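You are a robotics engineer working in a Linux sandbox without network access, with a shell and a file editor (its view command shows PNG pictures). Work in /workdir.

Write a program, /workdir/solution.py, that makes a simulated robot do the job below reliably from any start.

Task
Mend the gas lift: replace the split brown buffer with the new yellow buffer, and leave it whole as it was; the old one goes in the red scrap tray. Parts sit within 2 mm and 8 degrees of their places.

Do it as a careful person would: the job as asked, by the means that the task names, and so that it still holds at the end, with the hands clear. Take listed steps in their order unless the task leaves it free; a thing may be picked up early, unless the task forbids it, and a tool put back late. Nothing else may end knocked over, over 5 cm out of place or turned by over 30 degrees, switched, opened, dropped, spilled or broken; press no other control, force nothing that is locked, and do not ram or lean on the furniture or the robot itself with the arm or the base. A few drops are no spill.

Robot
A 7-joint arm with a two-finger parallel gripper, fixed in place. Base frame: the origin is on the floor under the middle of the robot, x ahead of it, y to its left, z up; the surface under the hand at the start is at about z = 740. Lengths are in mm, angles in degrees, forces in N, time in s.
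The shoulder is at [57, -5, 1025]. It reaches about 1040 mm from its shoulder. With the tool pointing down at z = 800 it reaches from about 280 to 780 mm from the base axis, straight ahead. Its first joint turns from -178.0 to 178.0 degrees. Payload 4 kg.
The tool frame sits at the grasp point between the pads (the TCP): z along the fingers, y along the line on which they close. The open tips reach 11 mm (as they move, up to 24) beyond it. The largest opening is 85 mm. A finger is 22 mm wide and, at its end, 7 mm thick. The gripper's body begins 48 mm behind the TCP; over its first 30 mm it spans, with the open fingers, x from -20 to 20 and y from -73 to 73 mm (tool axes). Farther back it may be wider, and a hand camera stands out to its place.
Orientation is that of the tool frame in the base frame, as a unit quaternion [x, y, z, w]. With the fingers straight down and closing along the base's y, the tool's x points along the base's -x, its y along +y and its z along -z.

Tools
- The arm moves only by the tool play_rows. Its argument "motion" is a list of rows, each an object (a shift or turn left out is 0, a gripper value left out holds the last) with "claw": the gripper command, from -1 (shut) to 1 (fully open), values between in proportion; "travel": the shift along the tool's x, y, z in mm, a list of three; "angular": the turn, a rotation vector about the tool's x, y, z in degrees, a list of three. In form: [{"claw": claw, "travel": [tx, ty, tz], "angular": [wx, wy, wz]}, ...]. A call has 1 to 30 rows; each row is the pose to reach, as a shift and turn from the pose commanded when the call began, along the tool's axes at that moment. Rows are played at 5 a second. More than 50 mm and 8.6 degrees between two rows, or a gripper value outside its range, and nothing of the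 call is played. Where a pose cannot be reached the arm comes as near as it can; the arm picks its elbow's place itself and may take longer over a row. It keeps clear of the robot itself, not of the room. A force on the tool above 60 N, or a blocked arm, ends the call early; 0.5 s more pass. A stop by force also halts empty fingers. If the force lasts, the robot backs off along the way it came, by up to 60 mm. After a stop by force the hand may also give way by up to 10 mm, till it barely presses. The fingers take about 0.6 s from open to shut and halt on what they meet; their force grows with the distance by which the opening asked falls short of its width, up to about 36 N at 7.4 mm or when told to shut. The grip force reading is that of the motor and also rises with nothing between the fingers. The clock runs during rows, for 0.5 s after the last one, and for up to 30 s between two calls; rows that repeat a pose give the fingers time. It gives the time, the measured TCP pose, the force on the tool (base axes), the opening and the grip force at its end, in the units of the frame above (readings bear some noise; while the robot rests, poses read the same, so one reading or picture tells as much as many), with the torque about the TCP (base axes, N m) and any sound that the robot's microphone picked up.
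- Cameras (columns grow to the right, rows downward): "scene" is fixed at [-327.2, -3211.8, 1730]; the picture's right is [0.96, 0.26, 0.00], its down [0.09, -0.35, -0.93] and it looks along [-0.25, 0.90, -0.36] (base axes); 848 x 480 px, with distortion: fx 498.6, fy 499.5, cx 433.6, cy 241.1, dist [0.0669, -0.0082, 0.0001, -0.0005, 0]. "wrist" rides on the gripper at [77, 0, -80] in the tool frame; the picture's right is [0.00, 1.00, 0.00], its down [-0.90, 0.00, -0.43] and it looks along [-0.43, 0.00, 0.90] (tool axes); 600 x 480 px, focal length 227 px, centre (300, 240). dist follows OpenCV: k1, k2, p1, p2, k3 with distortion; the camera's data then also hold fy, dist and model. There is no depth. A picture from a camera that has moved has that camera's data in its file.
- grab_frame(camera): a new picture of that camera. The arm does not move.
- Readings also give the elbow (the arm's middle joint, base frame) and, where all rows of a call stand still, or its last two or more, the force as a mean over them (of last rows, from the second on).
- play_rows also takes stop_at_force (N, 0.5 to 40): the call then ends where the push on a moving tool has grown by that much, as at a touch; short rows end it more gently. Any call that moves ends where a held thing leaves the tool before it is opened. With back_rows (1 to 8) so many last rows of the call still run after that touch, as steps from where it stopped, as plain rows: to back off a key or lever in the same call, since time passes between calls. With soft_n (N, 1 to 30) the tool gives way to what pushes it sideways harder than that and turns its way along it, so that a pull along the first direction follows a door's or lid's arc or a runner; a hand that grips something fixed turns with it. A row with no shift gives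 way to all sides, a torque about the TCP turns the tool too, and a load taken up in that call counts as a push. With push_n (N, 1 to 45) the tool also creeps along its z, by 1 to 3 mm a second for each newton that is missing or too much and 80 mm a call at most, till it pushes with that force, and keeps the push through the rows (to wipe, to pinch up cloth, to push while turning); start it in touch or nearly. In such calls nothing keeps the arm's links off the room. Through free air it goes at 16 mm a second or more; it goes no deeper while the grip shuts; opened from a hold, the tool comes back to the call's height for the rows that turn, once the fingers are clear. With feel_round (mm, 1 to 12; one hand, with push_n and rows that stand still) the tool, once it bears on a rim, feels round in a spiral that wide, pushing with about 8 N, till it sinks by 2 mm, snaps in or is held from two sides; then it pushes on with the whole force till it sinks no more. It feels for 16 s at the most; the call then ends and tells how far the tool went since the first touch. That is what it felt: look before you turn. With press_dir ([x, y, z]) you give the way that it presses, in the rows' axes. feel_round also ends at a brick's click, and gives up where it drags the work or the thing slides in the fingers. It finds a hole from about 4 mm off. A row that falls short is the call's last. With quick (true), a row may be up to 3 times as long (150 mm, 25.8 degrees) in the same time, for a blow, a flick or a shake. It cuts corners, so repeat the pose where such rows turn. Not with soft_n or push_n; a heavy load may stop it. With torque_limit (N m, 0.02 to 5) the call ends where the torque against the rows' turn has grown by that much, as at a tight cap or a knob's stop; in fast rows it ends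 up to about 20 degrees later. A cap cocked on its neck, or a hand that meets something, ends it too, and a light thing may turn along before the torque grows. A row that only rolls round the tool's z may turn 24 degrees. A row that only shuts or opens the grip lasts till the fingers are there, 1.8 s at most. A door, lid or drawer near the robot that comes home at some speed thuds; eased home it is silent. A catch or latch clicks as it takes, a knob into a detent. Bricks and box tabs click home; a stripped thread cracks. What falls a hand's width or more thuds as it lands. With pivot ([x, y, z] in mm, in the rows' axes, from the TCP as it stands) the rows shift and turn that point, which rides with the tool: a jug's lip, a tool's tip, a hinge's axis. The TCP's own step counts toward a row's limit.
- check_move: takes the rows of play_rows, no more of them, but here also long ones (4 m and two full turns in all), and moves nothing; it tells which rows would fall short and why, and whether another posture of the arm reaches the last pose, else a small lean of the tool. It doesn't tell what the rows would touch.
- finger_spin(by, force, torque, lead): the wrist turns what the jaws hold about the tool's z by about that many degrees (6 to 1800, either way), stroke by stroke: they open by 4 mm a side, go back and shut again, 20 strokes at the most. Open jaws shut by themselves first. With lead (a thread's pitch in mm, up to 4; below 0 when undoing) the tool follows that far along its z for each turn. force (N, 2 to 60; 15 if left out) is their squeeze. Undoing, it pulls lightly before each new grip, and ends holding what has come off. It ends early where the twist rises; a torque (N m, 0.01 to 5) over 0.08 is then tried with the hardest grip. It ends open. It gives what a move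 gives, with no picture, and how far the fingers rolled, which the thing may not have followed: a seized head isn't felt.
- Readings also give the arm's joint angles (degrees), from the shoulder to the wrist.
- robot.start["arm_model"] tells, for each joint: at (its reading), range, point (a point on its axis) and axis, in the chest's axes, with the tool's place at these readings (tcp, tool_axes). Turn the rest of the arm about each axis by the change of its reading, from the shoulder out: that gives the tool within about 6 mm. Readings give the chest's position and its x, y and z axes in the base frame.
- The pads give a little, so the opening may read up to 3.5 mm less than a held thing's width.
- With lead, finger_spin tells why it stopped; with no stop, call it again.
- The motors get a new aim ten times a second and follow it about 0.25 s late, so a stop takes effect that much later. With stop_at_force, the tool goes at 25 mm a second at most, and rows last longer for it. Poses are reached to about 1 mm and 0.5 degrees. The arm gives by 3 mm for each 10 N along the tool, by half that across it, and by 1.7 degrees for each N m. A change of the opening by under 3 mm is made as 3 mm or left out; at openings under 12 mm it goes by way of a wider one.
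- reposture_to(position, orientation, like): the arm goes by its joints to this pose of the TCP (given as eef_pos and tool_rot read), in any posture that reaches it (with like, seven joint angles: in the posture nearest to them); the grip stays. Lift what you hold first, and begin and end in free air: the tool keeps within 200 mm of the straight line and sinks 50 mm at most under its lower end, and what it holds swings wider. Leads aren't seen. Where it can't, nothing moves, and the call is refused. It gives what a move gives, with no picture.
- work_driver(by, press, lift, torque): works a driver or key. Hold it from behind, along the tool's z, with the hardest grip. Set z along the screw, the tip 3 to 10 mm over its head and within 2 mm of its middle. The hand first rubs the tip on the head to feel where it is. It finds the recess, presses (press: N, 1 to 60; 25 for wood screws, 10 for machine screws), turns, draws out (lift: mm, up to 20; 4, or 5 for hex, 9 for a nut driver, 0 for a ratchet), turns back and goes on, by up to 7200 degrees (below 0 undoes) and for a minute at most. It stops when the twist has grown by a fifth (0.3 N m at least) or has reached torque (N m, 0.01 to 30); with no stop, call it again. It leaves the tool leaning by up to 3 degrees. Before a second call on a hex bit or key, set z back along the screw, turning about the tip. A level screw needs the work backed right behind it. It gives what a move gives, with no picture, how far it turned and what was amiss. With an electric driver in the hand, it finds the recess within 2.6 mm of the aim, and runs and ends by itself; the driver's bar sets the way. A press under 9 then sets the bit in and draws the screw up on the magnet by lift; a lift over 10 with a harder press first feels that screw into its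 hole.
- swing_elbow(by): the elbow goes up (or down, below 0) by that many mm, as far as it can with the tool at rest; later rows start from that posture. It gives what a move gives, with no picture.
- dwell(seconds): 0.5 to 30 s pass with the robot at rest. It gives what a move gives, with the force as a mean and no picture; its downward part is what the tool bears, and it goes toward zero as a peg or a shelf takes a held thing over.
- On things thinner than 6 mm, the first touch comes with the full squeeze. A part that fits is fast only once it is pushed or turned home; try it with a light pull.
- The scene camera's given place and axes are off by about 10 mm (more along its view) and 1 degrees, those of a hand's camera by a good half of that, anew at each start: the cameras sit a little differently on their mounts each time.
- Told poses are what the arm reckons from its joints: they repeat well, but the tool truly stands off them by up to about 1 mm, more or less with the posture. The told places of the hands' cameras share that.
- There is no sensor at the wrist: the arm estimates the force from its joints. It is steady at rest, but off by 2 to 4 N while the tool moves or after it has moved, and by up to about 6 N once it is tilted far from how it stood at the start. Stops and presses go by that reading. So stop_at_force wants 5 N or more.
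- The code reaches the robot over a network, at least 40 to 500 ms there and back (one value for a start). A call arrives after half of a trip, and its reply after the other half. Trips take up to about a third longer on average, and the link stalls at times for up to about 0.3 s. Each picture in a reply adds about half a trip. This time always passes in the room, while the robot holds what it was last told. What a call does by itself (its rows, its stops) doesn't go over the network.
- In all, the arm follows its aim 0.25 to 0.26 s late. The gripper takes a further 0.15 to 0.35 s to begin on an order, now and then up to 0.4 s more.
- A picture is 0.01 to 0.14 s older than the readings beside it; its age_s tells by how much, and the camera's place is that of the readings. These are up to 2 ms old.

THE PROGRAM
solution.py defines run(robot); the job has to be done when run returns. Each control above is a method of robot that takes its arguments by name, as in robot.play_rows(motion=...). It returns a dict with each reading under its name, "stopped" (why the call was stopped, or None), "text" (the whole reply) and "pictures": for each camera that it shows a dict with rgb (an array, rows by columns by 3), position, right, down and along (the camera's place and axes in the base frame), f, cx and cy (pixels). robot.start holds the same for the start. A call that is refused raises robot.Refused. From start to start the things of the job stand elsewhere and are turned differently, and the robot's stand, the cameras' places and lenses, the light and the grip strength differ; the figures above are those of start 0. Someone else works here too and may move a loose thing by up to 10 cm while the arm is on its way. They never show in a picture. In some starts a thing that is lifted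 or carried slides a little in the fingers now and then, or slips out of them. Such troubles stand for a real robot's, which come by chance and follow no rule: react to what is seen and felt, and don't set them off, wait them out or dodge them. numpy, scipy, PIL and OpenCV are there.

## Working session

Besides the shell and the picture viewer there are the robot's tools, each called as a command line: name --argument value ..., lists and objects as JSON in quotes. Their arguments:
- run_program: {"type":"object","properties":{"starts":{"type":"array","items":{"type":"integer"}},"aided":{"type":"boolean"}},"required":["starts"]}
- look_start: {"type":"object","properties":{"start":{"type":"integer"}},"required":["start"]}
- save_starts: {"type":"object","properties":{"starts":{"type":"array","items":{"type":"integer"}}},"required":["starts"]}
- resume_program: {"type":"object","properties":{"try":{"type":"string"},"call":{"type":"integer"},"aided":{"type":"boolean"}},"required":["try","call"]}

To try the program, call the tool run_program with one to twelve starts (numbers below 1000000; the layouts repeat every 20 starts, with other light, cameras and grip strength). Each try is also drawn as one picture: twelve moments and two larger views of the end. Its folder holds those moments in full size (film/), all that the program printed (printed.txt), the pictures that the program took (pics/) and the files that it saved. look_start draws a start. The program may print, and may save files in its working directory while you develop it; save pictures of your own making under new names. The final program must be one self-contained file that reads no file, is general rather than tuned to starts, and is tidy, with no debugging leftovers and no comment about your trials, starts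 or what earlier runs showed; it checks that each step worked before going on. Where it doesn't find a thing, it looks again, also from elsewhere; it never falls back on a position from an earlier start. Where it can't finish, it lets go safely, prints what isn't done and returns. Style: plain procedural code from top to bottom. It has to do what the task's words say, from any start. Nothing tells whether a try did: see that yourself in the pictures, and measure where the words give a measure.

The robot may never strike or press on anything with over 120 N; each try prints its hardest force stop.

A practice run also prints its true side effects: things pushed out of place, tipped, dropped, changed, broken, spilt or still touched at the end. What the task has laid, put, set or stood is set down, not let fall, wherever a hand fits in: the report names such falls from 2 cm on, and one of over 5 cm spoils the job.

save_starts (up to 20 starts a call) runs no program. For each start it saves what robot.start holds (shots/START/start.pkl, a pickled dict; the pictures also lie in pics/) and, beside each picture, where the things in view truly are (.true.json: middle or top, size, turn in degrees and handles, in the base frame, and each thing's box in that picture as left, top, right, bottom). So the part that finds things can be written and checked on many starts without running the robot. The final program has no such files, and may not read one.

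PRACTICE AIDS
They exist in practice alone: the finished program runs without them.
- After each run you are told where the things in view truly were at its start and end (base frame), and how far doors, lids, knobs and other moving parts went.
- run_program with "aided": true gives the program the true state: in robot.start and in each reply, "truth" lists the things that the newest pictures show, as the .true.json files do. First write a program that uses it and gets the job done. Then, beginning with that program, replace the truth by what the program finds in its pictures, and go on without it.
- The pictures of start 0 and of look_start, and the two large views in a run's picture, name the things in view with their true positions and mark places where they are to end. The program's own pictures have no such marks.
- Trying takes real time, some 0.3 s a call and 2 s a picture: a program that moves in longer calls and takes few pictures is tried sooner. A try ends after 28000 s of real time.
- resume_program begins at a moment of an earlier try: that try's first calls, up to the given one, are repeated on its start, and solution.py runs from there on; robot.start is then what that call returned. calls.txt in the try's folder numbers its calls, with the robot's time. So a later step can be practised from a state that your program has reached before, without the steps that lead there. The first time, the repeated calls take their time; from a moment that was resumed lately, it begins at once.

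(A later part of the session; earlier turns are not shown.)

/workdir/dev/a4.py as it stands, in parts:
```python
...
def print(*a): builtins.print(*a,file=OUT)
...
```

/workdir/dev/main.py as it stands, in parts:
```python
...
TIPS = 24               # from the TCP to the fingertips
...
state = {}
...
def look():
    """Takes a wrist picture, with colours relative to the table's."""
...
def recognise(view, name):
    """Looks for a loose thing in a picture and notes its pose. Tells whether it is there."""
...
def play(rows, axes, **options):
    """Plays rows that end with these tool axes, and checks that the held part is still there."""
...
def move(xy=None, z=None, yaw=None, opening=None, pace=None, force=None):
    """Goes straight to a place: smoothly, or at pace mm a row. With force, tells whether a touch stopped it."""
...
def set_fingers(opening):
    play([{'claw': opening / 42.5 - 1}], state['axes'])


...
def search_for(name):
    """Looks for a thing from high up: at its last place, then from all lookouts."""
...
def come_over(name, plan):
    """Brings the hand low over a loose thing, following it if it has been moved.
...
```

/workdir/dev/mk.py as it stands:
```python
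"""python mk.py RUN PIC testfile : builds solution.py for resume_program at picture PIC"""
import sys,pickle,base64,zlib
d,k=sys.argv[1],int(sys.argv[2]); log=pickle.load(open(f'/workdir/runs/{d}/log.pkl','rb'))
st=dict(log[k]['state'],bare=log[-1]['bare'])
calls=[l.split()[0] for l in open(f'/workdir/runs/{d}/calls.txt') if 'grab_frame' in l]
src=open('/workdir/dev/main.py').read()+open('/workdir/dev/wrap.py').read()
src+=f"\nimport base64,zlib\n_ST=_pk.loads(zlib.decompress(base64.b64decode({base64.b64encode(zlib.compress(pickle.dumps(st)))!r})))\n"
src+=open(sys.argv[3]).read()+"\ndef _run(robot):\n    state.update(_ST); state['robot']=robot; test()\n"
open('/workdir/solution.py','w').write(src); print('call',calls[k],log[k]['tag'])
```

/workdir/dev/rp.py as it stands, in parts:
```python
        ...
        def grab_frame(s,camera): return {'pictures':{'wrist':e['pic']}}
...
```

resume_program --try "025_start7" --call 254 --aided true

```text
start 7: the program ran to its end; ended at 539 s after 91 calls; force stops 1, the hardest at 60 N; side effects: gl race2 is still touched; picture: runs/026_start7/film.png
truly, at the start (base frame, mm): yellow buffer middle [405.0, 73.0, 751.0], turned -37.0 degrees; outer tube middle [556.0, 150.0, 852.0], turned -90.0 degrees; retaining cap middle [556.0, 150.0, 920.0], turned -90.0 degrees; scrap top [604.0, -99.0, 744.0], turned -160.0 degrees; red scrap tray middle [604.0, -99.0, 757.0], turned -160.0 degrees; parking board middle [526.0, 370.0, 759.0], turned -90.0 degrees
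truly, at the end (base frame, mm): bearing washer middle [541.0, 238.0, 741.0], turned -45.0 degrees; outer tube middle [380.0, 381.0, 800.0], turned -135.0 degrees; retaining cap middle [380.0, 200.0, 747.0], turned -90.0 degrees; parking board middle [526.0, 370.0, 759.0], turned -90.0 degrees; leaflet middle [798.0, 403.0, 873.0], turned -76.0 degrees; red scrap tray middle [604.0, -99.0, 757.0], turned -160.0 degrees
30 0 z 763.7 763.7 766.0 F 2.3 w 0.0 0.0 [0]
30 0.8 z 763.5 764.7 766.4 F 4.6 w 0.0 0.0 [0]
30 1.6 z 763.6 764.7 766.4 F 2.8 w 0.0 0.0 [0]
42 1.7 z 762.3 763.3 766.4 F 1.5 w 0.0 0.0 [0]
30 0 z 763.5 763.5 766.5 F 1.9 w 0.0 0.0 [0]
30 0.8 z 763.7 764.6 766.6 F 2.9 w 0.0 0.0 [0]
30 1.6 z 763.5 764.8 766.3 F 4.2 w 0.0 0.0 [0]
42 1.7 z 762.3 763.4 766.5 F 1.6 w 0.0 0.0 [0]
!! Unfinished the arm was stopped: stopped in row 1: the force on the tool passed its limit at 60 N (the readings are from after the stop); the commanded pose is now the measured one
Traceback (most recent call last):
  File "solution.py", line 1055, in run
    try: _run(_Robot(robot))
         ~~~~^^^^^^^^^^^^^^^
  File "solution.py", line 1080, in _run
    state.update(_ST); state['robot']=robot; test()
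                                             ~~~~^^
  File "solution.py", line 1073, in test
    z1=state['tcp'][2]; r=play([{'claw':-1}],state['axes']); z2=state['tcp'][2]; w=state['width']
                          ~~~~^^^^^^^^^^^^^^^^^^^^^^^^^^^^^
  File "solution.py", line 418, in play
    raise Unfinished(f"the arm was stopped: {reply['stopped']}")
<run_path>.Unfinished: the arm was stopped: stopped in row 1: the force on the tool passed its limit at 60 N (the readings are from after the stop); the commanded pose is now the measured one
```

```bash
cd /workdir/dev && cat > x1.py <<'E'
def test():
    for rep in range(2):
      for op,push,shut in ((30,3,0),(30,7,0),(30,14,0),(42,7,0),(30,3,20),(30,7,20),(30,14,20),(30,0,20)):
        name='washer'; set_fingers(op)
        v=look()
        if not recognise(v,name): search_for(name); come_over(name,lambda p:(p[:3],p[2]+45,state['yaw']))
        pose=state['at'][name]
        move(pose,pose[2]+TIPS+5,pace=8); 
        move(z=pose[2]+TIPS-12,pace=1,force=5); z0=state['tcp'][2]
        opt={'push_n':push} if push else {'stop_at_force':40}
        if push: play([{'claw':op/42.5-1}]*6,state['axes'],**opt)
        z1=state['tcp'][2]; r=play([{'claw':shut/42.5-1}]*6,state['axes'],**opt); z2=state['tcp'][2]; w=state['width']
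        t=[(o['centre'],o['tilt']) for o in state['robot'].grab_frame(camera='wrist')['truth'] if 'washer' in o['name'] and o['centre'][2]<800]
        r2=state['robot'].play_rows(motion=[{'travel':[0,0,-8*i]} for i in range(1,4)]); state['tcp']=np.array(r2['eef_pos'],float)
        t2=[(o['centre'][2],o['tilt']) for o in state['robot'].grab_frame(camera='wrist')['truth'] if 'washer' in o['name'] and o['centre'][2]<800]
        print(op,push,shut,'z',z0,z1,z2,'F',r['wrist_force'][2],'w',w,r2['gripper_width'],r['eef_pos'][:2],t,t2)
        if t2 and t2[0][0]>750: move(z=z2+1,pace=3)
        set_fingers(42); move(z=pose[2]+45)
E
python mk.py 025_start7 74 x1.py; cd ..; python -c "import solution"
```

```text
call 254 put_bearing_back/fetch_discs/fetch/come_over
```

resume_program --try "025_start7" --call 254 --aided true

```text
start 7: the program ran to its end; ended at 686 s after 198 calls; force stops 0; side effects: none; picture: runs/027_start7/film.png
truly, at the start (base frame, mm): yellow buffer middle [405.0, 73.0, 751.0], turned -37.0 degrees; outer tube middle [556.0, 150.0, 852.0], turned -90.0 degrees; retaining cap middle [556.0, 150.0, 920.0], turned -90.0 degrees; scrap top [604.0, -99.0, 744.0], turned -160.0 degrees; red scrap tray middle [604.0, -99.0, 757.0], turned -160.0 degrees; parking board middle [526.0, 370.0, 759.0], turned -90.0 degrees
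truly, at the end (base frame, mm): bearing washer middle [597.0, 243.0, 741.0], turned -46.0 degrees; outer tube middle [380.0, 381.0, 800.0], turned -135.0 degrees; retaining cap middle [380.0, 200.0, 747.0], turned -90.0 degrees; parking board middle [526.0, 370.0, 759.0], turned -90.0 degrees; leaflet middle [798.0, 403.0, 873.0], turned -76.0 degrees; red scrap tray middle [604.0, -99.0, 757.0], turned -160.0 degrees
30 3 0 z 763.6 763.6 766.9 F 1.4 w 0.0 0.0 [529.5, 235.8] [([543.0, 237.0, 741.0], 0)] [(741.0, 0)]
30 7 0 z 763.7 763.6 764.2 F 7.0 w 23.7 23.7 [544.4, 236.9] [([544.0, 238.0, 741.0], 0)] [(763.0, 0)]
30 14 0 z 763.5 763.4 764.4 F 14.0 w 23.7 23.7 [544.8, 237.5] [([545.0, 238.0, 741.0], 0)] [(758.0, 0)]
42 7 0 z 762.2 762.1 764.2 F 8.2 w 23.7 23.7 [545.5, 236.8] [([546.0, 237.0, 741.0], 0)] [(761.0, 0)]
30 3 20 z 763.3 763.3 766.4 F 1.2 w 20.4 20.4 [545.9, 237.2] [([550.0, 237.0, 741.0], 0)] [(741.0, 0)]
30 7 20 z 763.6 763.5 764.1 F 5.8 w 23.7 18.1 [550.3, 237.1] [([550.0, 238.0, 741.0], 0)] [(741.0, 0)]
30 14 20 z 763.5 763.3 763.8 F 14.3 w 23.2 23.2 [554.3, 237.9] [([554.0, 238.0, 741.0], 0)] [(758.0, 0)]
30 0 20 z 763.3 763.3 766.6 F 0.3 w 20.0 20.0 [554.3, 237.8] [([550.0, 238.0, 741.0], 0)] [(741.0, 0)]
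30 3 0 z 763.6 763.5 768.5 F -0.3 w 0.0 0.0 [552.1, 238.8] [([573.0, 240.0, 741.0], 0)] [(741.0, 0)]
30 7 0 z 763.6 763.5 763.8 F 7.3 w 23.2 23.2 [573.8, 239.8] [([574.0, 240.0, 741.0], 0)] [(761.0, 0)]
30 14 0 z 763.7 763.5 763.8 F 15.3 w 23.2 23.2 [573.7, 240.1] [([574.0, 241.0, 741.0], 0)] [(757.0, 0)]
42 7 0 z 762.5 762.3 763.9 F 6.7 w 0.0 0.0 [575.1, 238.9] [([596.0, 242.0, 741.0], 0)] [(741.0, 0)]
30 3 20 z 763.8 763.8 766.8 F 1.4 w 19.6 19.6 [597.3, 241.8] [([594.0, 242.0, 741.0], 0)] [(741.0, 0)]
30 7 20 z 763.6 763.5 763.9 F 6.7 w 23.2 23.2 [594.1, 242.6] [([594.0, 243.0, 741.0], 0)] [(761.0, 0)]
30 14 20 z 763.9 763.6 764.0 F 12.7 w 23.2 23.2 [594.8, 242.2] [([595.0, 243.0, 741.0], 1)] [(758.0, 1)]
30 0 20 z 763.9 763.9 766.2 F 4.5 w 20.4 20.4 [595.3, 241.3] [([597.0, 243.0, 741.0], 0)] [(741.0, 0)]
```

```bash
cd /workdir; wc -l dev/main.py; sed -n 1,330p dev/main.py
```

```text
987 dev/main.py
"""Mends the gas lift: swaps the split brown buffer for the yellow one and puts the lift together again.

The cap, the outer tube and the bearing (washer, ball cage, washer) come off in turn, the buffers
are exchanged, and everything goes back in the reverse order. The bearing waits on the pegs of the
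parking board, the cap and the tube on free table.

Things are found with the wrist camera, by fitting their outlines to the edges in a picture.
A pose is [x, y, z, rotation vector] of the middle of a thing's top, in the base frame (mm, degrees).
"""
import cv2
import numpy as np
from scipy.ndimage import binary_opening, map_coordinates
from scipy.optimize import least_squares
from scipy.spatial.transform import Rotation

# Heights
TABLE = 740
BUFFER_SEAT, TUBE_SEAT, BEARING_SEAT, CAP_SEAT = TABLE + 110, TABLE + 52, TABLE + 160, TABLE + 173
PIN_TIP = TABLE + 184
BOARD_TOP, PEG_SEAT, PEG_TIP = TABLE + 14, TABLE + 26, TABLE + 38
TRAY_FLOOR = TABLE + 4
CRUISE = TABLE + 235    # the hand passes over the lift
HIGH = TABLE + 330      # the hand passes over everything on the table

# The arm and the hand
SHOULDER = np.array([60., 0, 1025])
REACH = 728             # from the shoulder to the wrist
WRIST = 309.5           # from the wrist to the TCP
TIPS = 24               # from the TCP to the fingertips
DOWN = np.diag([-1., 1, -1])
HOME_YAW = -90          # keeps the last joint in the middle of its range
HAND = np.array([[x, side * y, -back] for side in (-1, 1) for back, xs, ys in (
    (-TIPS, (-11, 0, 11), (20, 30)), (10, (-15, 0, 15), (25, 40, 55)), (48, (-20, 0, 20), (0, 25, 50, 73)),
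    (60, (40, 60, 80, 100), (0, 22, 45)), (78, (-45, -30), (0, 25))) for x in xs for y in ys], float)

# Places to look from, and the table as a grid
LOOKOUTS = [(560, -60), (560, 60), (560, 180), (540, 300)]
MORE_LOOKOUTS = [(420, 420), (420, 200), (420, -20), (420, -240), (620, -280), (700, -120), (700, 60)]
CELLS = np.stack(np.meshgrid(np.arange(200., 1100, 10), np.arange(-500., 700, 10), indexing='ij'), -1)

# How the colour changes from outside to inside an outline; ANY takes every change
BLUE, YELLOW, WARM, BROWN, DARK = (-1, 0, 1), (.6, .4, -1), (1, -1, 0), (.1, -.5, -.6), (-.3, -.4, -.3)
ANY = None

PEGS = (0, 55, -55)     # along the board; from over the first two, the camera sees the board's end
BEARING = ('washer', 'cage', 'washer')
PILES = [BEARING[:1], BEARING[:2], BEARING, BEARING[1:2], BEARING[1:]]

state = {}


class Setback(Exception):
    """A step went wrong in a way that another attempt may put right."""


class Unfinished(Exception):
    """The job cannot go on."""


# ---------------------------------------------------------------- shapes

def rings(diameter, *heights):
    angles = np.linspace(0, 2 * np.pi, 48, endpoint=False)
    return np.array([[diameter / 2 * np.cos(a), diameter / 2 * np.sin(a), z] for z in heights for a in angles])


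def corners(length, width, *heights):
    return np.array([[x * length / 2, y * width / 2, z] for x in (-1, 1) for y in (-1, 1) for z in heights])


def is_yellow(red, blue, light):
    return (red > .12) & (blue < -.45)


def is_black(red, blue, light):
    return (light < .45) & (red < .3) & (abs(blue) < .22)


def pile_shape(discs):
    """Bearing discs lying on each other, from the bottom up."""
    height = sum(4 if disc == 'cage' else 2.5 for disc in discs)
    if discs[-1] == 'cage':
        outlines, colour = [(rings(23.1, -.3, -height), ANY), (rings(23.1, -.3, -3.2), YELLOW)], is_yellow
    else:
        outlines = [(rings(23.5, 0, -height), ANY)]
        colour = lambda red, blue, light: (abs(red - .1) < .06) & (abs(blue - .1) < .06) & (light > .45)
    return dict(outlines=outlines, colour=colour, size=(24, 24), height=height, grip=16 - height, seat=BEARING_SEAT)


def loose_shape(disc):
    """A bearing disc that has fallen and lies flat, with its bore in view."""
    shape = pile_shape((disc,))
    return dict(shape, outlines=shape['outlines'] + [(rings(8.5, -.5), ANY)], grip=TIPS + 4)


def lying(points):
    """Turns rings round the z axis into rings round the axis of a tube that lies along y."""
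    return points[:, [0, 2, 1]] - (0, 0, 24.5)


# colour: a test on the logs of red and blue over green and on the lightness, all relative to the table.
# grip: the TCP's height over the top when gripping.  seat: the height of the bottom when on the lift.
THINGS = {
    'cap': dict(outlines=[(rings(18.5, 0, -13.7), BLUE)],
                colour=lambda red, blue, light: (red < -.15) & (blue > .43),
                size=(19, 19), height=14, grip=12, seat=CAP_SEAT),
    'tube': dict(outlines=[(np.vstack([rings(42, 0), rings(49, -30, -100), rings(47, -120)]), DARK),
                           (rings(9, 0), DARK)],
                 colour=is_black, size=(49, 49), height=120, grip=-24, seat=TUBE_SEAT),
    'fallen tube': dict(outlines=[(lying(np.vstack([rings(43, -57, 57), rings(47, -35, 35)])), DARK)],
                        colour=is_black, size=(49, 120), height=49, grip=-12, seat=TUBE_SEAT),
    'old buffer': dict(outlines=[(rings(23.2, -1, -21), BROWN), (rings(12.8, -1), DARK)],
                       colour=lambda red, blue, light: (abs(red - .45) < .15) & (blue > -.3) & (light < .62),
                       size=(24, 24), height=22, grip=7, seat=BUFFER_SEAT),
    'new buffer': dict(outlines=[(rings(23.4, -1, -21), YELLOW), (rings(12.8, -1), DARK)], colour=is_yellow,
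                       size=(24, 24), height=22, grip=7, seat=BUFFER_SEAT),
    'board': dict(outlines=[(corners(56, 170, 0), WARM)],
                  colour=lambda red, blue, light: (abs(red - .32) < .14) & (abs(blue + .2) < .13) & (light > .35),
                  size=(56, 170), height=14),
    'tray': dict(outlines=[(np.vstack([corners(100, 130, 0), corners(92, 122, -35)]), WARM)],
                 colour=lambda red, blue, light: red > .6,
                 size=(100, 130), height=35),
    **{discs: pile_shape(discs) for discs in PILES},
    **{disc: loose_shape(disc) for disc in BEARING},
}


def turn(rotation_vector):
    return Rotation.from_rotvec(rotation_vector, degrees=True).as_matrix()


def turn_between(axes, other):
    return Rotation.from_matrix(axes.T @ other).as_rotvec(degrees=True)


def upright(xy, z, yaw=0):
    return np.array([xy[0], xy[1], z, 0, 0, yaw], float)


def posed(points, pose):
    return np.asarray(points, float) @ turn(pose[3:]).T + pose[:3]


def gap(a, b):
    """Level distance."""
    return np.linalg.norm(np.asarray(a)[..., :2] - np.asarray(b)[..., :2], axis=-1)


def covers(pose, size, xy, margin=0):
    local = (np.asarray(xy)[..., :2] - pose[:2]) @ turn(pose[3:])[:2, :2]
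    return np.all(np.abs(local) <= np.array(size) / 2 + margin, axis=-1)


def grid(xs, ys, zs):
    return np.stack(np.meshgrid(xs, ys, zs, indexing='ij'), -1).reshape(-1, 3).astype(float)


# ---------------------------------------------------------------- pictures

def camera(view, mount=None):
    """The camera's place and axes, corrected for how it sits on its mount."""
    mount = state['mount'] if mount is None else mount
    return view['place'] + view['axes'] @ mount[:3], view['axes'] @ turn(mount[3:6])


def project(view, points, mount=None):
    place, axes = camera(view, mount)
    local = (points - place) @ axes
    return view['f'] * local[..., :2] / np.maximum(local[..., 2:], 1) + view['middle']


def on_plane(view, pixels, z):
    place, axes = camera(view)
    rays = (pixels - view['middle']) / view['f'] @ axes[:, :2].T + axes[:, 2]
    return place + rays * (z - place[2]) / np.minimum(rays[..., 2:], -1e-3)


def in_picture(view, pixels):
    return np.all((pixels > 3) & (pixels < np.array(view['rgb'].shape[1::-1]) - 4), axis=-1)


def colours_at(view, pixels):
    where = [pixels[..., 1], pixels[..., 0]]
    return np.stack([map_coordinates(view['rgb'][..., k], where, order=1, mode='nearest') for k in range(3)], -1)


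def tints(rgb):
    rgb = rgb + .03
    return np.log(rgb[..., 0] / rgb[..., 1]), np.log(rgb[..., 2] / rgb[..., 1]), rgb.mean(-1)


def look():
    """Takes a wrist picture, with colours relative to the table's."""
    picture = state['robot'].grab_frame(camera='wrist')['pictures']['wrist']
    rgb = picture['rgb'].astype(np.float32)
    if 'table colour' not in state:
        rows, columns = rgb.shape[:2]
        state['table colour'] = np.median(rgb[:rows // 2, columns // 4:-columns // 4], axis=(0, 1))
    axes = np.array([picture['right'], picture['down'], picture['along']], float).T
    view = dict(rgb=rgb / state['table colour'], f=picture['f'], middle=np.array([picture['cx'], picture['cy']]),
                place=np.array(picture['position'], float), axes=Rotation.from_matrix(axes).as_matrix(),
                tcp=state['tcp'], tool=state['axes'])
    if 'tcp from camera' in state:
        state['tcp'] = view['tcp'] = view['place'] + view['axes'] @ state['tcp from camera']
        note_table(view)
    return view


def note_table(view):
    """Marks the cells where the picture shows bare table."""
    pixels = project(view, np.dstack([CELLS, np.full(CELLS.shape[:2], TABLE)]))
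    red, blue, light = tints(colours_at(view, pixels))
    state['bare'] |= in_picture(view, pixels) & (abs(red + blue) < .09) & (abs(red - blue) < .09) & (light > .5)


def outline(view, points, pose):
    """Points along a convex shape's outline as the camera sees it, and their normals in the picture."""
    pixels = project(view, posed(points, pose))
    hull = cv2.convexHull(pixels.astype(np.float32), returnPoints=False).ravel()
    hull = np.append(hull, hull[0])
    sides = np.diff(pixels[hull], axis=0)
    lengths = np.linalg.norm(sides, axis=1) + 1e-9
    run = np.append(0, np.cumsum(lengths))
    along = (np.arange(90) + .5) / 90 * run[-1]
    side = np.searchsorted(run, along) - 1
    share = ((along - run[side]) / lengths[side])[:, None]
    samples = points[hull[side]] * (1 - share) + points[hull[side + 1]] * share
    return samples, sides[side, ::-1] * [1, -1] / lengths[side, None]


def contrast(view, pixels, normals, change, light_axes):
    inner, outer = colours_at(view, pixels - normals), colours_at(view, pixels + normals)
    step = (inner - outer) / (np.mean(inner + outer, light_axes, keepdims=True) / 2 + .35)
    return np.linalg.norm(step, axis=-1) / 1.7 if change is ANY else step @ change


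def edges_near(view, outlines, pose, reach):
    """For each outline point the best edge within reach pixels, and a weight for how clear it is."""
    offsets = np.arange(-reach, reach + .1, .25)
    columns = []
    for points, change in outlines:
        samples, normals = outline(view, points, pose)
        pixels = project(view, posed(samples, pose))
        strength = contrast(view, pixels[:, None] + offsets[:, None] * normals[:, None], normals[:, None],
                            change, (1, 2))
        peak = np.argmax(strength * np.exp(-(offsets / reach) ** 2 / 2), axis=1)
        best = strength[np.arange(len(peak)), peak]
        crest = (abs(offsets - offsets[peak, None]) <= 1.5) * np.maximum(strength - .7 * best[:, None], 1e-9)
        edges = pixels + normals * (crest @ offsets / crest.sum(1))[:, None]
        weights = np.clip(best / .15, 0, 1) * (abs(offsets[peak]) < reach - .2) * in_picture(view, pixels)
        columns.append((samples, normals, edges, weights))
    return [np.concatenate(column) for column in zip(*columns)]


def misfit(view, seen, pose, mount=None):
    samples, normals, edges, _ = seen
    return np.sum((project(view, posed(samples, pose), mount) - edges) * normals, axis=1)


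def best_shift(view, outlines, pose, shifts):
    """The pose, moved by that one of the shifts which lays the outlines on the most edges."""
    score = 0
    for points, change in outlines:
        samples, normals = outline(view, points, pose)
        pixels = project(view, posed(samples, pose) + shifts[:, None])
        score = score + np.tanh(contrast(view, pixels, normals, change, -1) / .2).mean(1)
    return pose + np.append(shifts[np.argmax(score)], [0, 0, 0])


def fit(view, outlines, guess, freedom, reaches=(2, 2)):
    """Refines a pose. freedom: how far each of its six values may be off. Also gives how well it matches.

    The match is the share of the outline that lies on edges, or less if these all run one way.
    """
    pose, freedom = guess.copy(), np.array(freedom, float)
    free = freedom > 0
    for reach in reaches:
        seen = edges_near(view, outlines, pose, reach)

        def residuals(values):
            pose[free] = values
            return np.append(misfit(view, seen, pose) * seen[3], (values - guess[free]) / freedom[free] / 2)

        pose[free] = least_squares(residuals, pose[free], loss='cauchy', f_scale=reach / 5, max_nfev=15).x
    normals, matching = seen[1], seen[3] * (abs(misfit(view, seen, pose)) < .8)
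    weakest = np.linalg.eigvalsh(normals.T * matching @ normals / len(normals))[0]
    return pose, min(matching.mean(), 8 * weakest)


def patches(view, name):
    """The pixels of each patch of a thing's colour."""
    mask = THINGS[name]['colour'](*tints(cv2.GaussianBlur(view['rgb'], (0, 0), .8)))
    if THINGS[name]['colour'] is is_black:      # so is the hand, which fills the lower rows
        mask[int(project(view, view['tcp'] + view['tool'] @ [11, 0, TIPS])[1]):] = False
    count, labels, stats, _ = cv2.connectedComponentsWithStats(binary_opening(mask).astype(np.uint8))
    return [np.argwhere(labels == k)[:, ::-1] for k in range(1, count) if stats[k, cv2.CC_STAT_AREA] >= 20]


def freedom_of(name):
    width, length = THINGS[name]['size']
    return [5, 5, 5 * (name == 'fallen tube'), 0, 0, 4 * (length > width)]


def sightings(view, name, top):
    """Poses and match of all that looks like the thing, if its top is at this height."""
    thing, found = THINGS[name], []
    is_long = thing['size'][0] < thing['size'][1]
    for pixels in patches(view, name):
        points = on_plane(view, pixels, top - min(thing['height'] / 4, 20))[:, :2]
        middle, sides, angle = cv2.minAreaRect(points.astype(np.float32))
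        if not .3 < sides[0] * sides[1] / np.prod(thing['size']) < 4:
            continue
        guess = upright(middle, top, is_long * ((angle + 90 * (sides[0] > sides[1]) + 90) % 180 - 90))
        span = np.linspace(-1, 1, 13) * min(thing['size'][0] / 3, 16)
        guess = best_shift(view, thing['outlines'], guess, grid(span, span, [0]))
        if is_long:     # a part of its length may be out of sight
            guess = fit(view, thing['outlines'], guess, [5, 5, 0, 0, 0, 5], (5,))[0]
            guess = best_shift(view, thing['outlines'], guess, grid([0], np.arange(-60, 61), [0]) @ turn(guess[3:]).T)
        found.append(fit(view, thing['outlines'], guess, freedom_of(name), (5, 3, 2)))
    return found


def support(name, xy):
    """The height at which a thing stands if it is at this place."""
    if name not in ('board', 'tray'):
        if gap(xy, state['lift']) < 20:
            return THINGS[name]['seat']
        for base, height in (('board', BOARD_TOP), ('tray', TRAY_FLOOR)):
            if base in state['at'] and covers(state['at'][base], THINGS[base]['size'], xy):
                return height
```

```bash
cd /workdir; sed -n 330,700p dev/main.py
```

```text
                return height
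    return TABLE


def seated_pose(name):
    return upright(state['lift'], THINGS[name]['seat'] + THINGS[name]['height'])


def on_lift(view, name):
    """Whether the picture shows the cap, the tube or a buffer seated on the lift."""
    thing, seated = THINGS[name], seated_pose(name)
    pose, match = fit(view, thing['outlines'][:1], seated, [1, 0, 3, 0, 0, 0], (3, 2))
    face = posed(rings(.72 * thing['size'][0], 0), pose)
    coloured = np.mean(thing['colour'](*tints(colours_at(view, project(view, face)))))
    return match > .3 and coloured > .3 and abs(pose[2] - seated[2]) < 3.5


def recognise(view, name):
    """Looks for a loose thing in a picture and notes its pose. Tells whether it is there."""
    thing, last = THINGS[name], state['at'].get(name)
    if last is not None:
        pose, match = fit(view, thing['outlines'], last, freedom_of(name), (4, 2.5, 2))
        if match > (.33 if name in ('board', 'tray') else .7):      # the hand may hide half of a large thing
            state['at'][name] = pose
            return True
    found = [(match, pose) for base in (TABLE, BOARD_TOP)
             for pose, match in sightings(view, name, base + thing['height'])
             if match > (.66 if name in BEARING else .45) and abs(support(name, pose) - base) < 5]
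    if found:
        state['at'][name] = max(found, key=lambda entry: entry[0])[1]
    return bool(found)


def pile_at(view, xy, seat, play, expected):
    """Which discs lie on the pin or a peg (with this much play round it), and their pose."""
    found = [(0, (), None)]
    span = np.linspace(-play, play, 7)
    for discs in PILES:
        outlines = THINGS[discs]['outlines']
        guess = best_shift(view, outlines, upright(xy, seat + THINGS[discs]['height']), grid(span, span, [0]))
        pose, match = fit(view, outlines, guess, [play, play, 0, 0, 0, 0])
        brass = np.mean(tints(colours_at(view, project(view, posed(rings(21, 0)[:25], pose))))[1]) < -.28
        if match > .45 and brass == (discs[-1] == 'cage') and gap(pose, xy) < play + 1:
            found.append((match + .2 * (discs == expected), discs, pose))
    return max(found, key=lambda entry: entry[0])[1:]


def held_pose(view):
    """Where the held part is now. It is measured afresh if it has slid in the fingers."""
    outlines = THINGS[state['held']]['outlines']
    if state['held'] == ('washer',):
        bore = rings(8.5, 0)
        bore[:, 2] = 2 * bore[:, 1] / 8.5 - 1
        outlines = outlines + [(bore, ANY)]
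    expected = np.append(state['tcp'] + state['axes'] @ state['grasp'], [0, 0, 0])
    pose, match = fit(view, outlines, expected, [1, 1, 0, 0, 0, 0], (3, 2))
    if match < .4 or abs(pose[1] - expected[1]) > .7:
        slides = grid([0], np.arange(-3, 4), np.arange(state['tcp'][2] - TIPS - expected[2], 30, .5))
        guess = best_shift(view, outlines, expected, slides)
        slid, slid_match = fit(view, outlines, guess, [1, 2, 8, 0, 0, 0], (3, 2, 2))
        pose = slid if slid_match > .45 else expected
    state['grasp'] = state['axes'].T @ (pose[:3] - state['tcp'])
    return pose


# ---------------------------------------------------------------- motion

def attitude(position, yaw):
    """The tool's axes: pointing down, and leaning outward only as far as the reach demands."""
    axes = turn([0, 0, yaw]) @ DOWN @ state['tilt']
    hinge = np.array([position[1], -position[0], 0]) / np.hypot(position[0], position[1])
    leans = np.arange(45., -1, -1)
    stretch = np.linalg.norm(position - WRIST * turn(leans[:, None] * hinge) @ axes[:, 2] - SHOULDER, axis=1)
    return turn(np.interp(REACH, stretch, leans) * hinge) @ axes


def play(rows, axes, **options):
    """Plays rows that end with these tool axes, and checks that the held part is still there."""
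    reply = state['robot'].play_rows(motion=rows, **options)
    state['tcp'], state['width'] = np.array(reply['eef_pos'], float), reply['gripper_width']
    measured = Rotation.from_quat(reply['tool_rot']).as_matrix()
    state['axes'] = axes if np.linalg.norm(turn_between(axes, measured)) < 1.5 else measured
    lost = 'left the tool' in (reply['stopped'] or '')
    if state['held'] and (lost or state['width'] < THINGS[state['held']]['size'][0] - 6):
        name, state['held'] = state['held'], None
        state['at'][name] = upright(state['tcp'], TABLE + THINGS[name]['height'])
        raise Setback(f'{name} slipped out of the fingers')
    if reply['stopped'] and not (options or lost):
        raise Unfinished(f"the arm was stopped: {reply['stopped']}")
    return reply


def move(xy=None, z=None, yaw=None, opening=None, pace=None, force=None):
    """Goes straight to a place: smoothly, or at pace mm a row. With force, tells whether a touch stopped it."""
    start = state['tcp']
    goal = np.append(start[:2] if xy is None else xy[:2], start[2] if z is None else z)
    start_yaw, yaw = state['yaw'], state['yaw'] if yaw is None else yaw
    residue = turn_between(attitude(start, start_yaw), state['axes'])

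    def pose_at(share):
        position = start + share * (goal - start)
        return position, attitude(position, start_yaw + share * (yaw - start_yaw)) @ turn(residue * (1 - share))

    shares = np.linspace(0, 1, 25)
    path = [pose_at(share) for share in shares]
    effort = np.cumsum([0] + [max(np.linalg.norm(b[0] - a[0]) / (pace or 30),
                                  np.linalg.norm(turn_between(a[1], b[1])) / 4.5, 1e-6)
                              for a, b in zip(path, path[1:])])
    steps = np.linspace(0, 1, int(effort[-1]) + 2)
    steps = steps if pace else (1 - np.cos(np.pi * steps)) / 2
    path = [pose_at(share) for share in np.interp(steps * effort[-1], effort, shares)]
    claw = {} if opening is None else {'claw': opening / 42.5 - 1}
    options = {'stop_at_force': force} if force else {}
    state['yaw'] = yaw
    for first in range(0, len(path) - 1, 24):
        (origin, axes), stretch = path[first], path[first + 1:first + 25]
        rows = [dict(travel=(axes.T @ (position - origin)).tolist(), angular=turn_between(axes, tool).tolist(), **claw)
                for position, tool in stretch]
        if play(rows, stretch[-1][1], **options)['stopped']:
            return True
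    return False


def set_fingers(opening):
    play([{'claw': opening / 42.5 - 1}], state['axes'])


def hang():
    """How far the fingers or the held part reach below the TCP."""
    if not state['held']:
        return TIPS
    return max(TIPS, THINGS[state['held']]['height'] - (state['axes'] @ state['grasp'])[2])


def travel(xy, z=CRUISE, yaw=HOME_YAW, opening=None, pace=None):
    """Goes up, across and down."""
    if state['tcp'][2] < z - 3:
        move(z=z, pace=pace)
    move(xy, max(z, state['tcp'][2]), yaw, opening, pace)
    if state['tcp'][2] > z + 3:
        move(z=z, pace=pace)


def carry(xy, yaw=HOME_YAW):
    """Takes the held part across, so high that it clears what stands near the way however far it slides."""
    way = np.linspace(state['tcp'][:2], xy[:2], 30)
    tall = [(state['lift'], PIN_TIP)] + [(pose, pose[2]) for pose in state['at'].values()]
    top = max([PEG_TIP] + [z for place, z in tall if gap(way, place).min() < 130])
    travel(xy, top + 8 + THINGS[state['held']]['height'] + TIPS, yaw, pace=16)


def obstacles(but=None):
    """[x, y, top] of the taken cells. What is neither bare table nor a known thing counts as tall."""
    known = [(upright(state['lift'], TUBE_SEAT), (100, 100)), (upright(state['lift'], PIN_TIP), (30, 30))]
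    known += [(pose, THINGS[name]['size']) for name, pose in state['at'].items()]
    known += [(upright(peg_place(peg), PEG_TIP), (10, 10)) for peg in range(len(PEGS)) if 'board' in state['at']]
    unknown = ~state['bare']
    tops = np.zeros(unknown.shape)
    for pose, size in known:
        unknown &= ~covers(pose, size, CELLS, 30)
        if pose is not state['at'].get(but):
            tops = np.maximum(tops, covers(pose, size, CELLS, 3) * pose[2])
    tops[binary_opening(unknown)] = HIGH
    return np.column_stack([CELLS[tops > 0], tops[tops > 0]])


def clear_yaw(tcp, but=None, yaws=None):
    """The yaw that keeps the hand and its camera clearest of everything when the TCP is here."""
    bearing = np.degrees(np.arctan2(tcp[1], tcp[0]))
    if yaws is None:
        leaning = attitude(tcp, HOME_YAW)[2, 2] > -np.cos(np.radians(8))
        yaws = [bearing - 180] if leaning else range(-360, 60, 15)
    near = obstacles(but)
    near = near[gap(near, tcp) < 170]

    def crowding(yaw):
        hand = (tcp + HAND @ attitude(tcp, yaw).T)[:, None]
        room = np.where(near[:, 2] > hand[..., 2] - 6, gap(hand, near), np.inf).min(axis=1, initial=np.inf)
        return np.sum(np.maximum(30 - room, 0) ** 2) + 2 * abs(yaw - HOME_YAW)

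    return min((yaw for yaw in yaws if -310 < yaw - bearing < -30), key=crowding)


def free_spot(near, slant=0):
    """Bare table within easy reach, near a place, with room for the hand, which may slant along y."""
    taken = obstacles()
    sweep = slant * np.minimum(taken[:, 2:] - TABLE + 25, 210) * (0, 1)
    spots = CELLS[::2, ::2].reshape(-1, 2)
    spots = spots[(spots[:, 0] >= 360 + 20 * slant) & (gap(spots, (0, 0)) > 380) & (gap(spots, (0, 0)) < 680)]
    room = np.array([gap(np.maximum(abs(taken[:, :2] - spot) - sweep, 0), (0, 0)).min() for spot in spots])
    best = np.argmax(np.minimum(room, 115) - .03 * gap(spots, near))
    if room[best] < 60:
        raise Unfinished('there is no free place on the table')
    return spots[best]


# ---------------------------------------------------------------- finding, taking and placing

def search_for(name):
    """Looks for a thing from high up: at its last place, then from all lookouts."""
    last = state['at'].pop(name, None)
    for xy in ([] if last is None else [last[:2] - (0, 90), last[:2] - (0, 190)]) + LOOKOUTS + MORE_LOOKOUTS:
        travel(xy, HIGH)
        view = look()
        if recognise(view, name):
            return
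        if name == 'tube' and recognise(view, 'fallen tube'):
            return stand_tube_up()
    raise Unfinished(f'{name} is nowhere to be seen')


def come_over(name, plan):
    """Brings the hand low over a loose thing, following it if it has been moved.

    plan(pose) gives the TCP's place for the job, the height to look from and the yaw.
    """
    if name not in state['at']:
        search_for(name)
    for _ in range(5):
        tcp, low, yaw = plan(state['at'][name])
        if state['held']:
            carry(tcp, yaw)
        else:
            travel(tcp, CRUISE, yaw)
        for z in (low, None):
            before, view = state['at'][name], look()
            if not recognise(view, name):
                search_for(name)
                break
            if gap(before, state['at'][name]) > 12:
                break
            if z is None:
                return view
            move(plan(state['at'][name])[0], z)
    raise Unfinished(f'{name} does not stay in sight')


def take(name, pose, offset=0):
    """Grips a part from just above it and notes how it sits in the fingers."""
    thing = THINGS[name]
    tcp = pose[:3] + (0, 0, thing['grip']) + offset
    if move(tcp, tcp[2], pace=5, force=10):
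        raise Setback(f'the fingers met something beside {name}')
    if name in BEARING:     # the fingertips have to touch what a loose disc lies on
        move(z=tcp[2] - 16, pace=1, force=5)
    set_fingers(0)
    if abs(state['width'] - thing['size'][0]) > 3.5:
        raise Setback(f'the fingers did not close on {name}')
    state['at'].pop(name, None)
    state['held'], state['tilt'] = name, (turn([0, 0, state['yaw']]) @ DOWN).T @ state['axes']
    view = look()
    seen, match = fit(view, thing['outlines'], pose, [1, 1, 0, 0, 0, 0], (3, 2))
    state['grasp'] = state['axes'].T @ ((seen if match > .4 else pose)[:3] - state['tcp'])


def opening_for(name):
    return THINGS[name]['size'][0] + 18


def look_at_lift(name):
    """A picture from over the lift, with the fingers ready for this part."""
    travel(state['lift'], opening=opening_for(name))
    move(state['lift'], CRUISE - 15)
    return look()


def is_seated(name):
    """Whether the cap, the tube or a buffer is on the lift. It looks if the part was last known near there."""
    return name in state['at'] and gap(state['at'][name], state['lift']) < 60 and on_lift(look_at_lift(name), name)


def fetch(name):
    """Grips a single part, wherever it is. Tells whether that is on the lift."""
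    thing = THINGS[name]
    if is_seated(name):
        take(name, seated_pose(name))
        return True

    def plan(pose):
        tcp = pose[:3] + (0, 0, thing['grip'])
        return tcp, pose[2] + 45, clear_yaw(tcp, name)

    set_fingers(opening_for(name))
    come_over(name, plan)
    take(name, state['at'][name])
    return False


def release():
    name, state['held'] = state['held'], None
    set_fingers(opening_for(name))
    state['tilt'] = np.eye(3)


def set_down(floor):
    """Lowers the held part until it touches, and lets it go."""
    name = state['held']
    if not move(z=floor + hang() + 12, pace=5, force=10):
        move(z=floor + hang() - 12, pace=2, force=6)
    state['at'][name] = upright(state['tcp'] + state['axes'] @ state['grasp'], floor + THINGS[name]['height'])
    release()


def park(near):
    """Stands the held part on free table."""
    name = state['held']
    carry(free_spot(near))
    set_down(TABLE)
    move(z=state['at'][name][2] + 55)
    if not recognise(look(), name):
        raise Setback(f'{name} does not stand where it was put')


def stand_tube_up():
    """Lays the fallen tube on free table with its open end towards +y, takes it aslant and tips it upright."""
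    name = 'fallen tube'

    def plan(pose):
        tcp = pose[:3] + (0, 0, THINGS[name]['grip'])
        return tcp, pose[2] + 110, clear_yaw(tcp, name, pose[5] + np.arange(-450, 100, 180))

    come_over(name, plan)
    # Gripped off its middle, it shows one end to the camera: the closed one is black, the open one white.
    pose = state['at'][name]
    along = turn(pose[3:])[:, 1]
    side = np.sign(along @ state['axes'][:, 0])
    take(name, pose, 22 * side * along)
    view = look()
    end = project(view, posed(lying(rings(38, 59 * side)), pose))
    closed = np.mean(is_black(*tints(colours_at(view, end)))) > .6
    carry(free_spot(pose, slant=1), HOME_YAW - 180 * closed)
    set_down(TABLE)

    come_over(name, lambda pose: (*plan(pose)[:2], HOME_YAW + pose[5]))
    pose = state['at'][name]
    offset = turn(pose[3:]) @ (0, -27, -5)
    state['tilt'] = turn([0, 45, 0])
    move(pose[:3] + offset, pose[2] + 45)
    take(name, pose, offset)
    move(z=TABLE + 115, pace=15)
    state['held'], state['tilt'] = 'tube', turn([0, -90, 0]) @ state['tilt']
    state['grasp'] += state['axes'].T @ turn(pose[3:]) @ (0, -58, -24.5)
    move()
    set_down(TABLE)
    move(z=CRUISE)


def thread(aim, tip, seat, floor, force):
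    """Lowers the held part over a pin to its seat, or the fingertips to the floor, and lets it go.

    aim(view) gives the pin's place.
    """
    name = state['held']
    height = THINGS[name]['height']
    for nudge in ((0, 0), (0, 0), (0, 1), (0, -1), (1, 0), (-1, 0), (0, 2), (0, -2)):
        for _ in range(6):
            view = look()
            pose = held_pose(view)
            error = np.append(aim(view)[:2] + nudge, tip + 5 + height) - pose[:3]
            if np.hypot(*error[:2]) < .5 and abs(error[2]) < 3:
                break
            move(state['tcp'] + error, state['tcp'][2] + error[2], pace=5, force=10)
        above = view['tcp'][2]
        lowest = max(above - (pose[2] - height - seat) - 1, floor + TIPS + 1.5)
        if above - lowest < 40 or not move(z=lowest + 20, pace=5, force=force):
            move(z=lowest, pace=2, force=force)
        # A part that has slid down in the fingers is seated while the hand is still higher.
        if state['tcp'][2] < lowest + 4.5 or held_pose(look())[2] - height < seat + 3:
            return release()
        move(z=above + 5, pace=10)
    if name in PILES:
```

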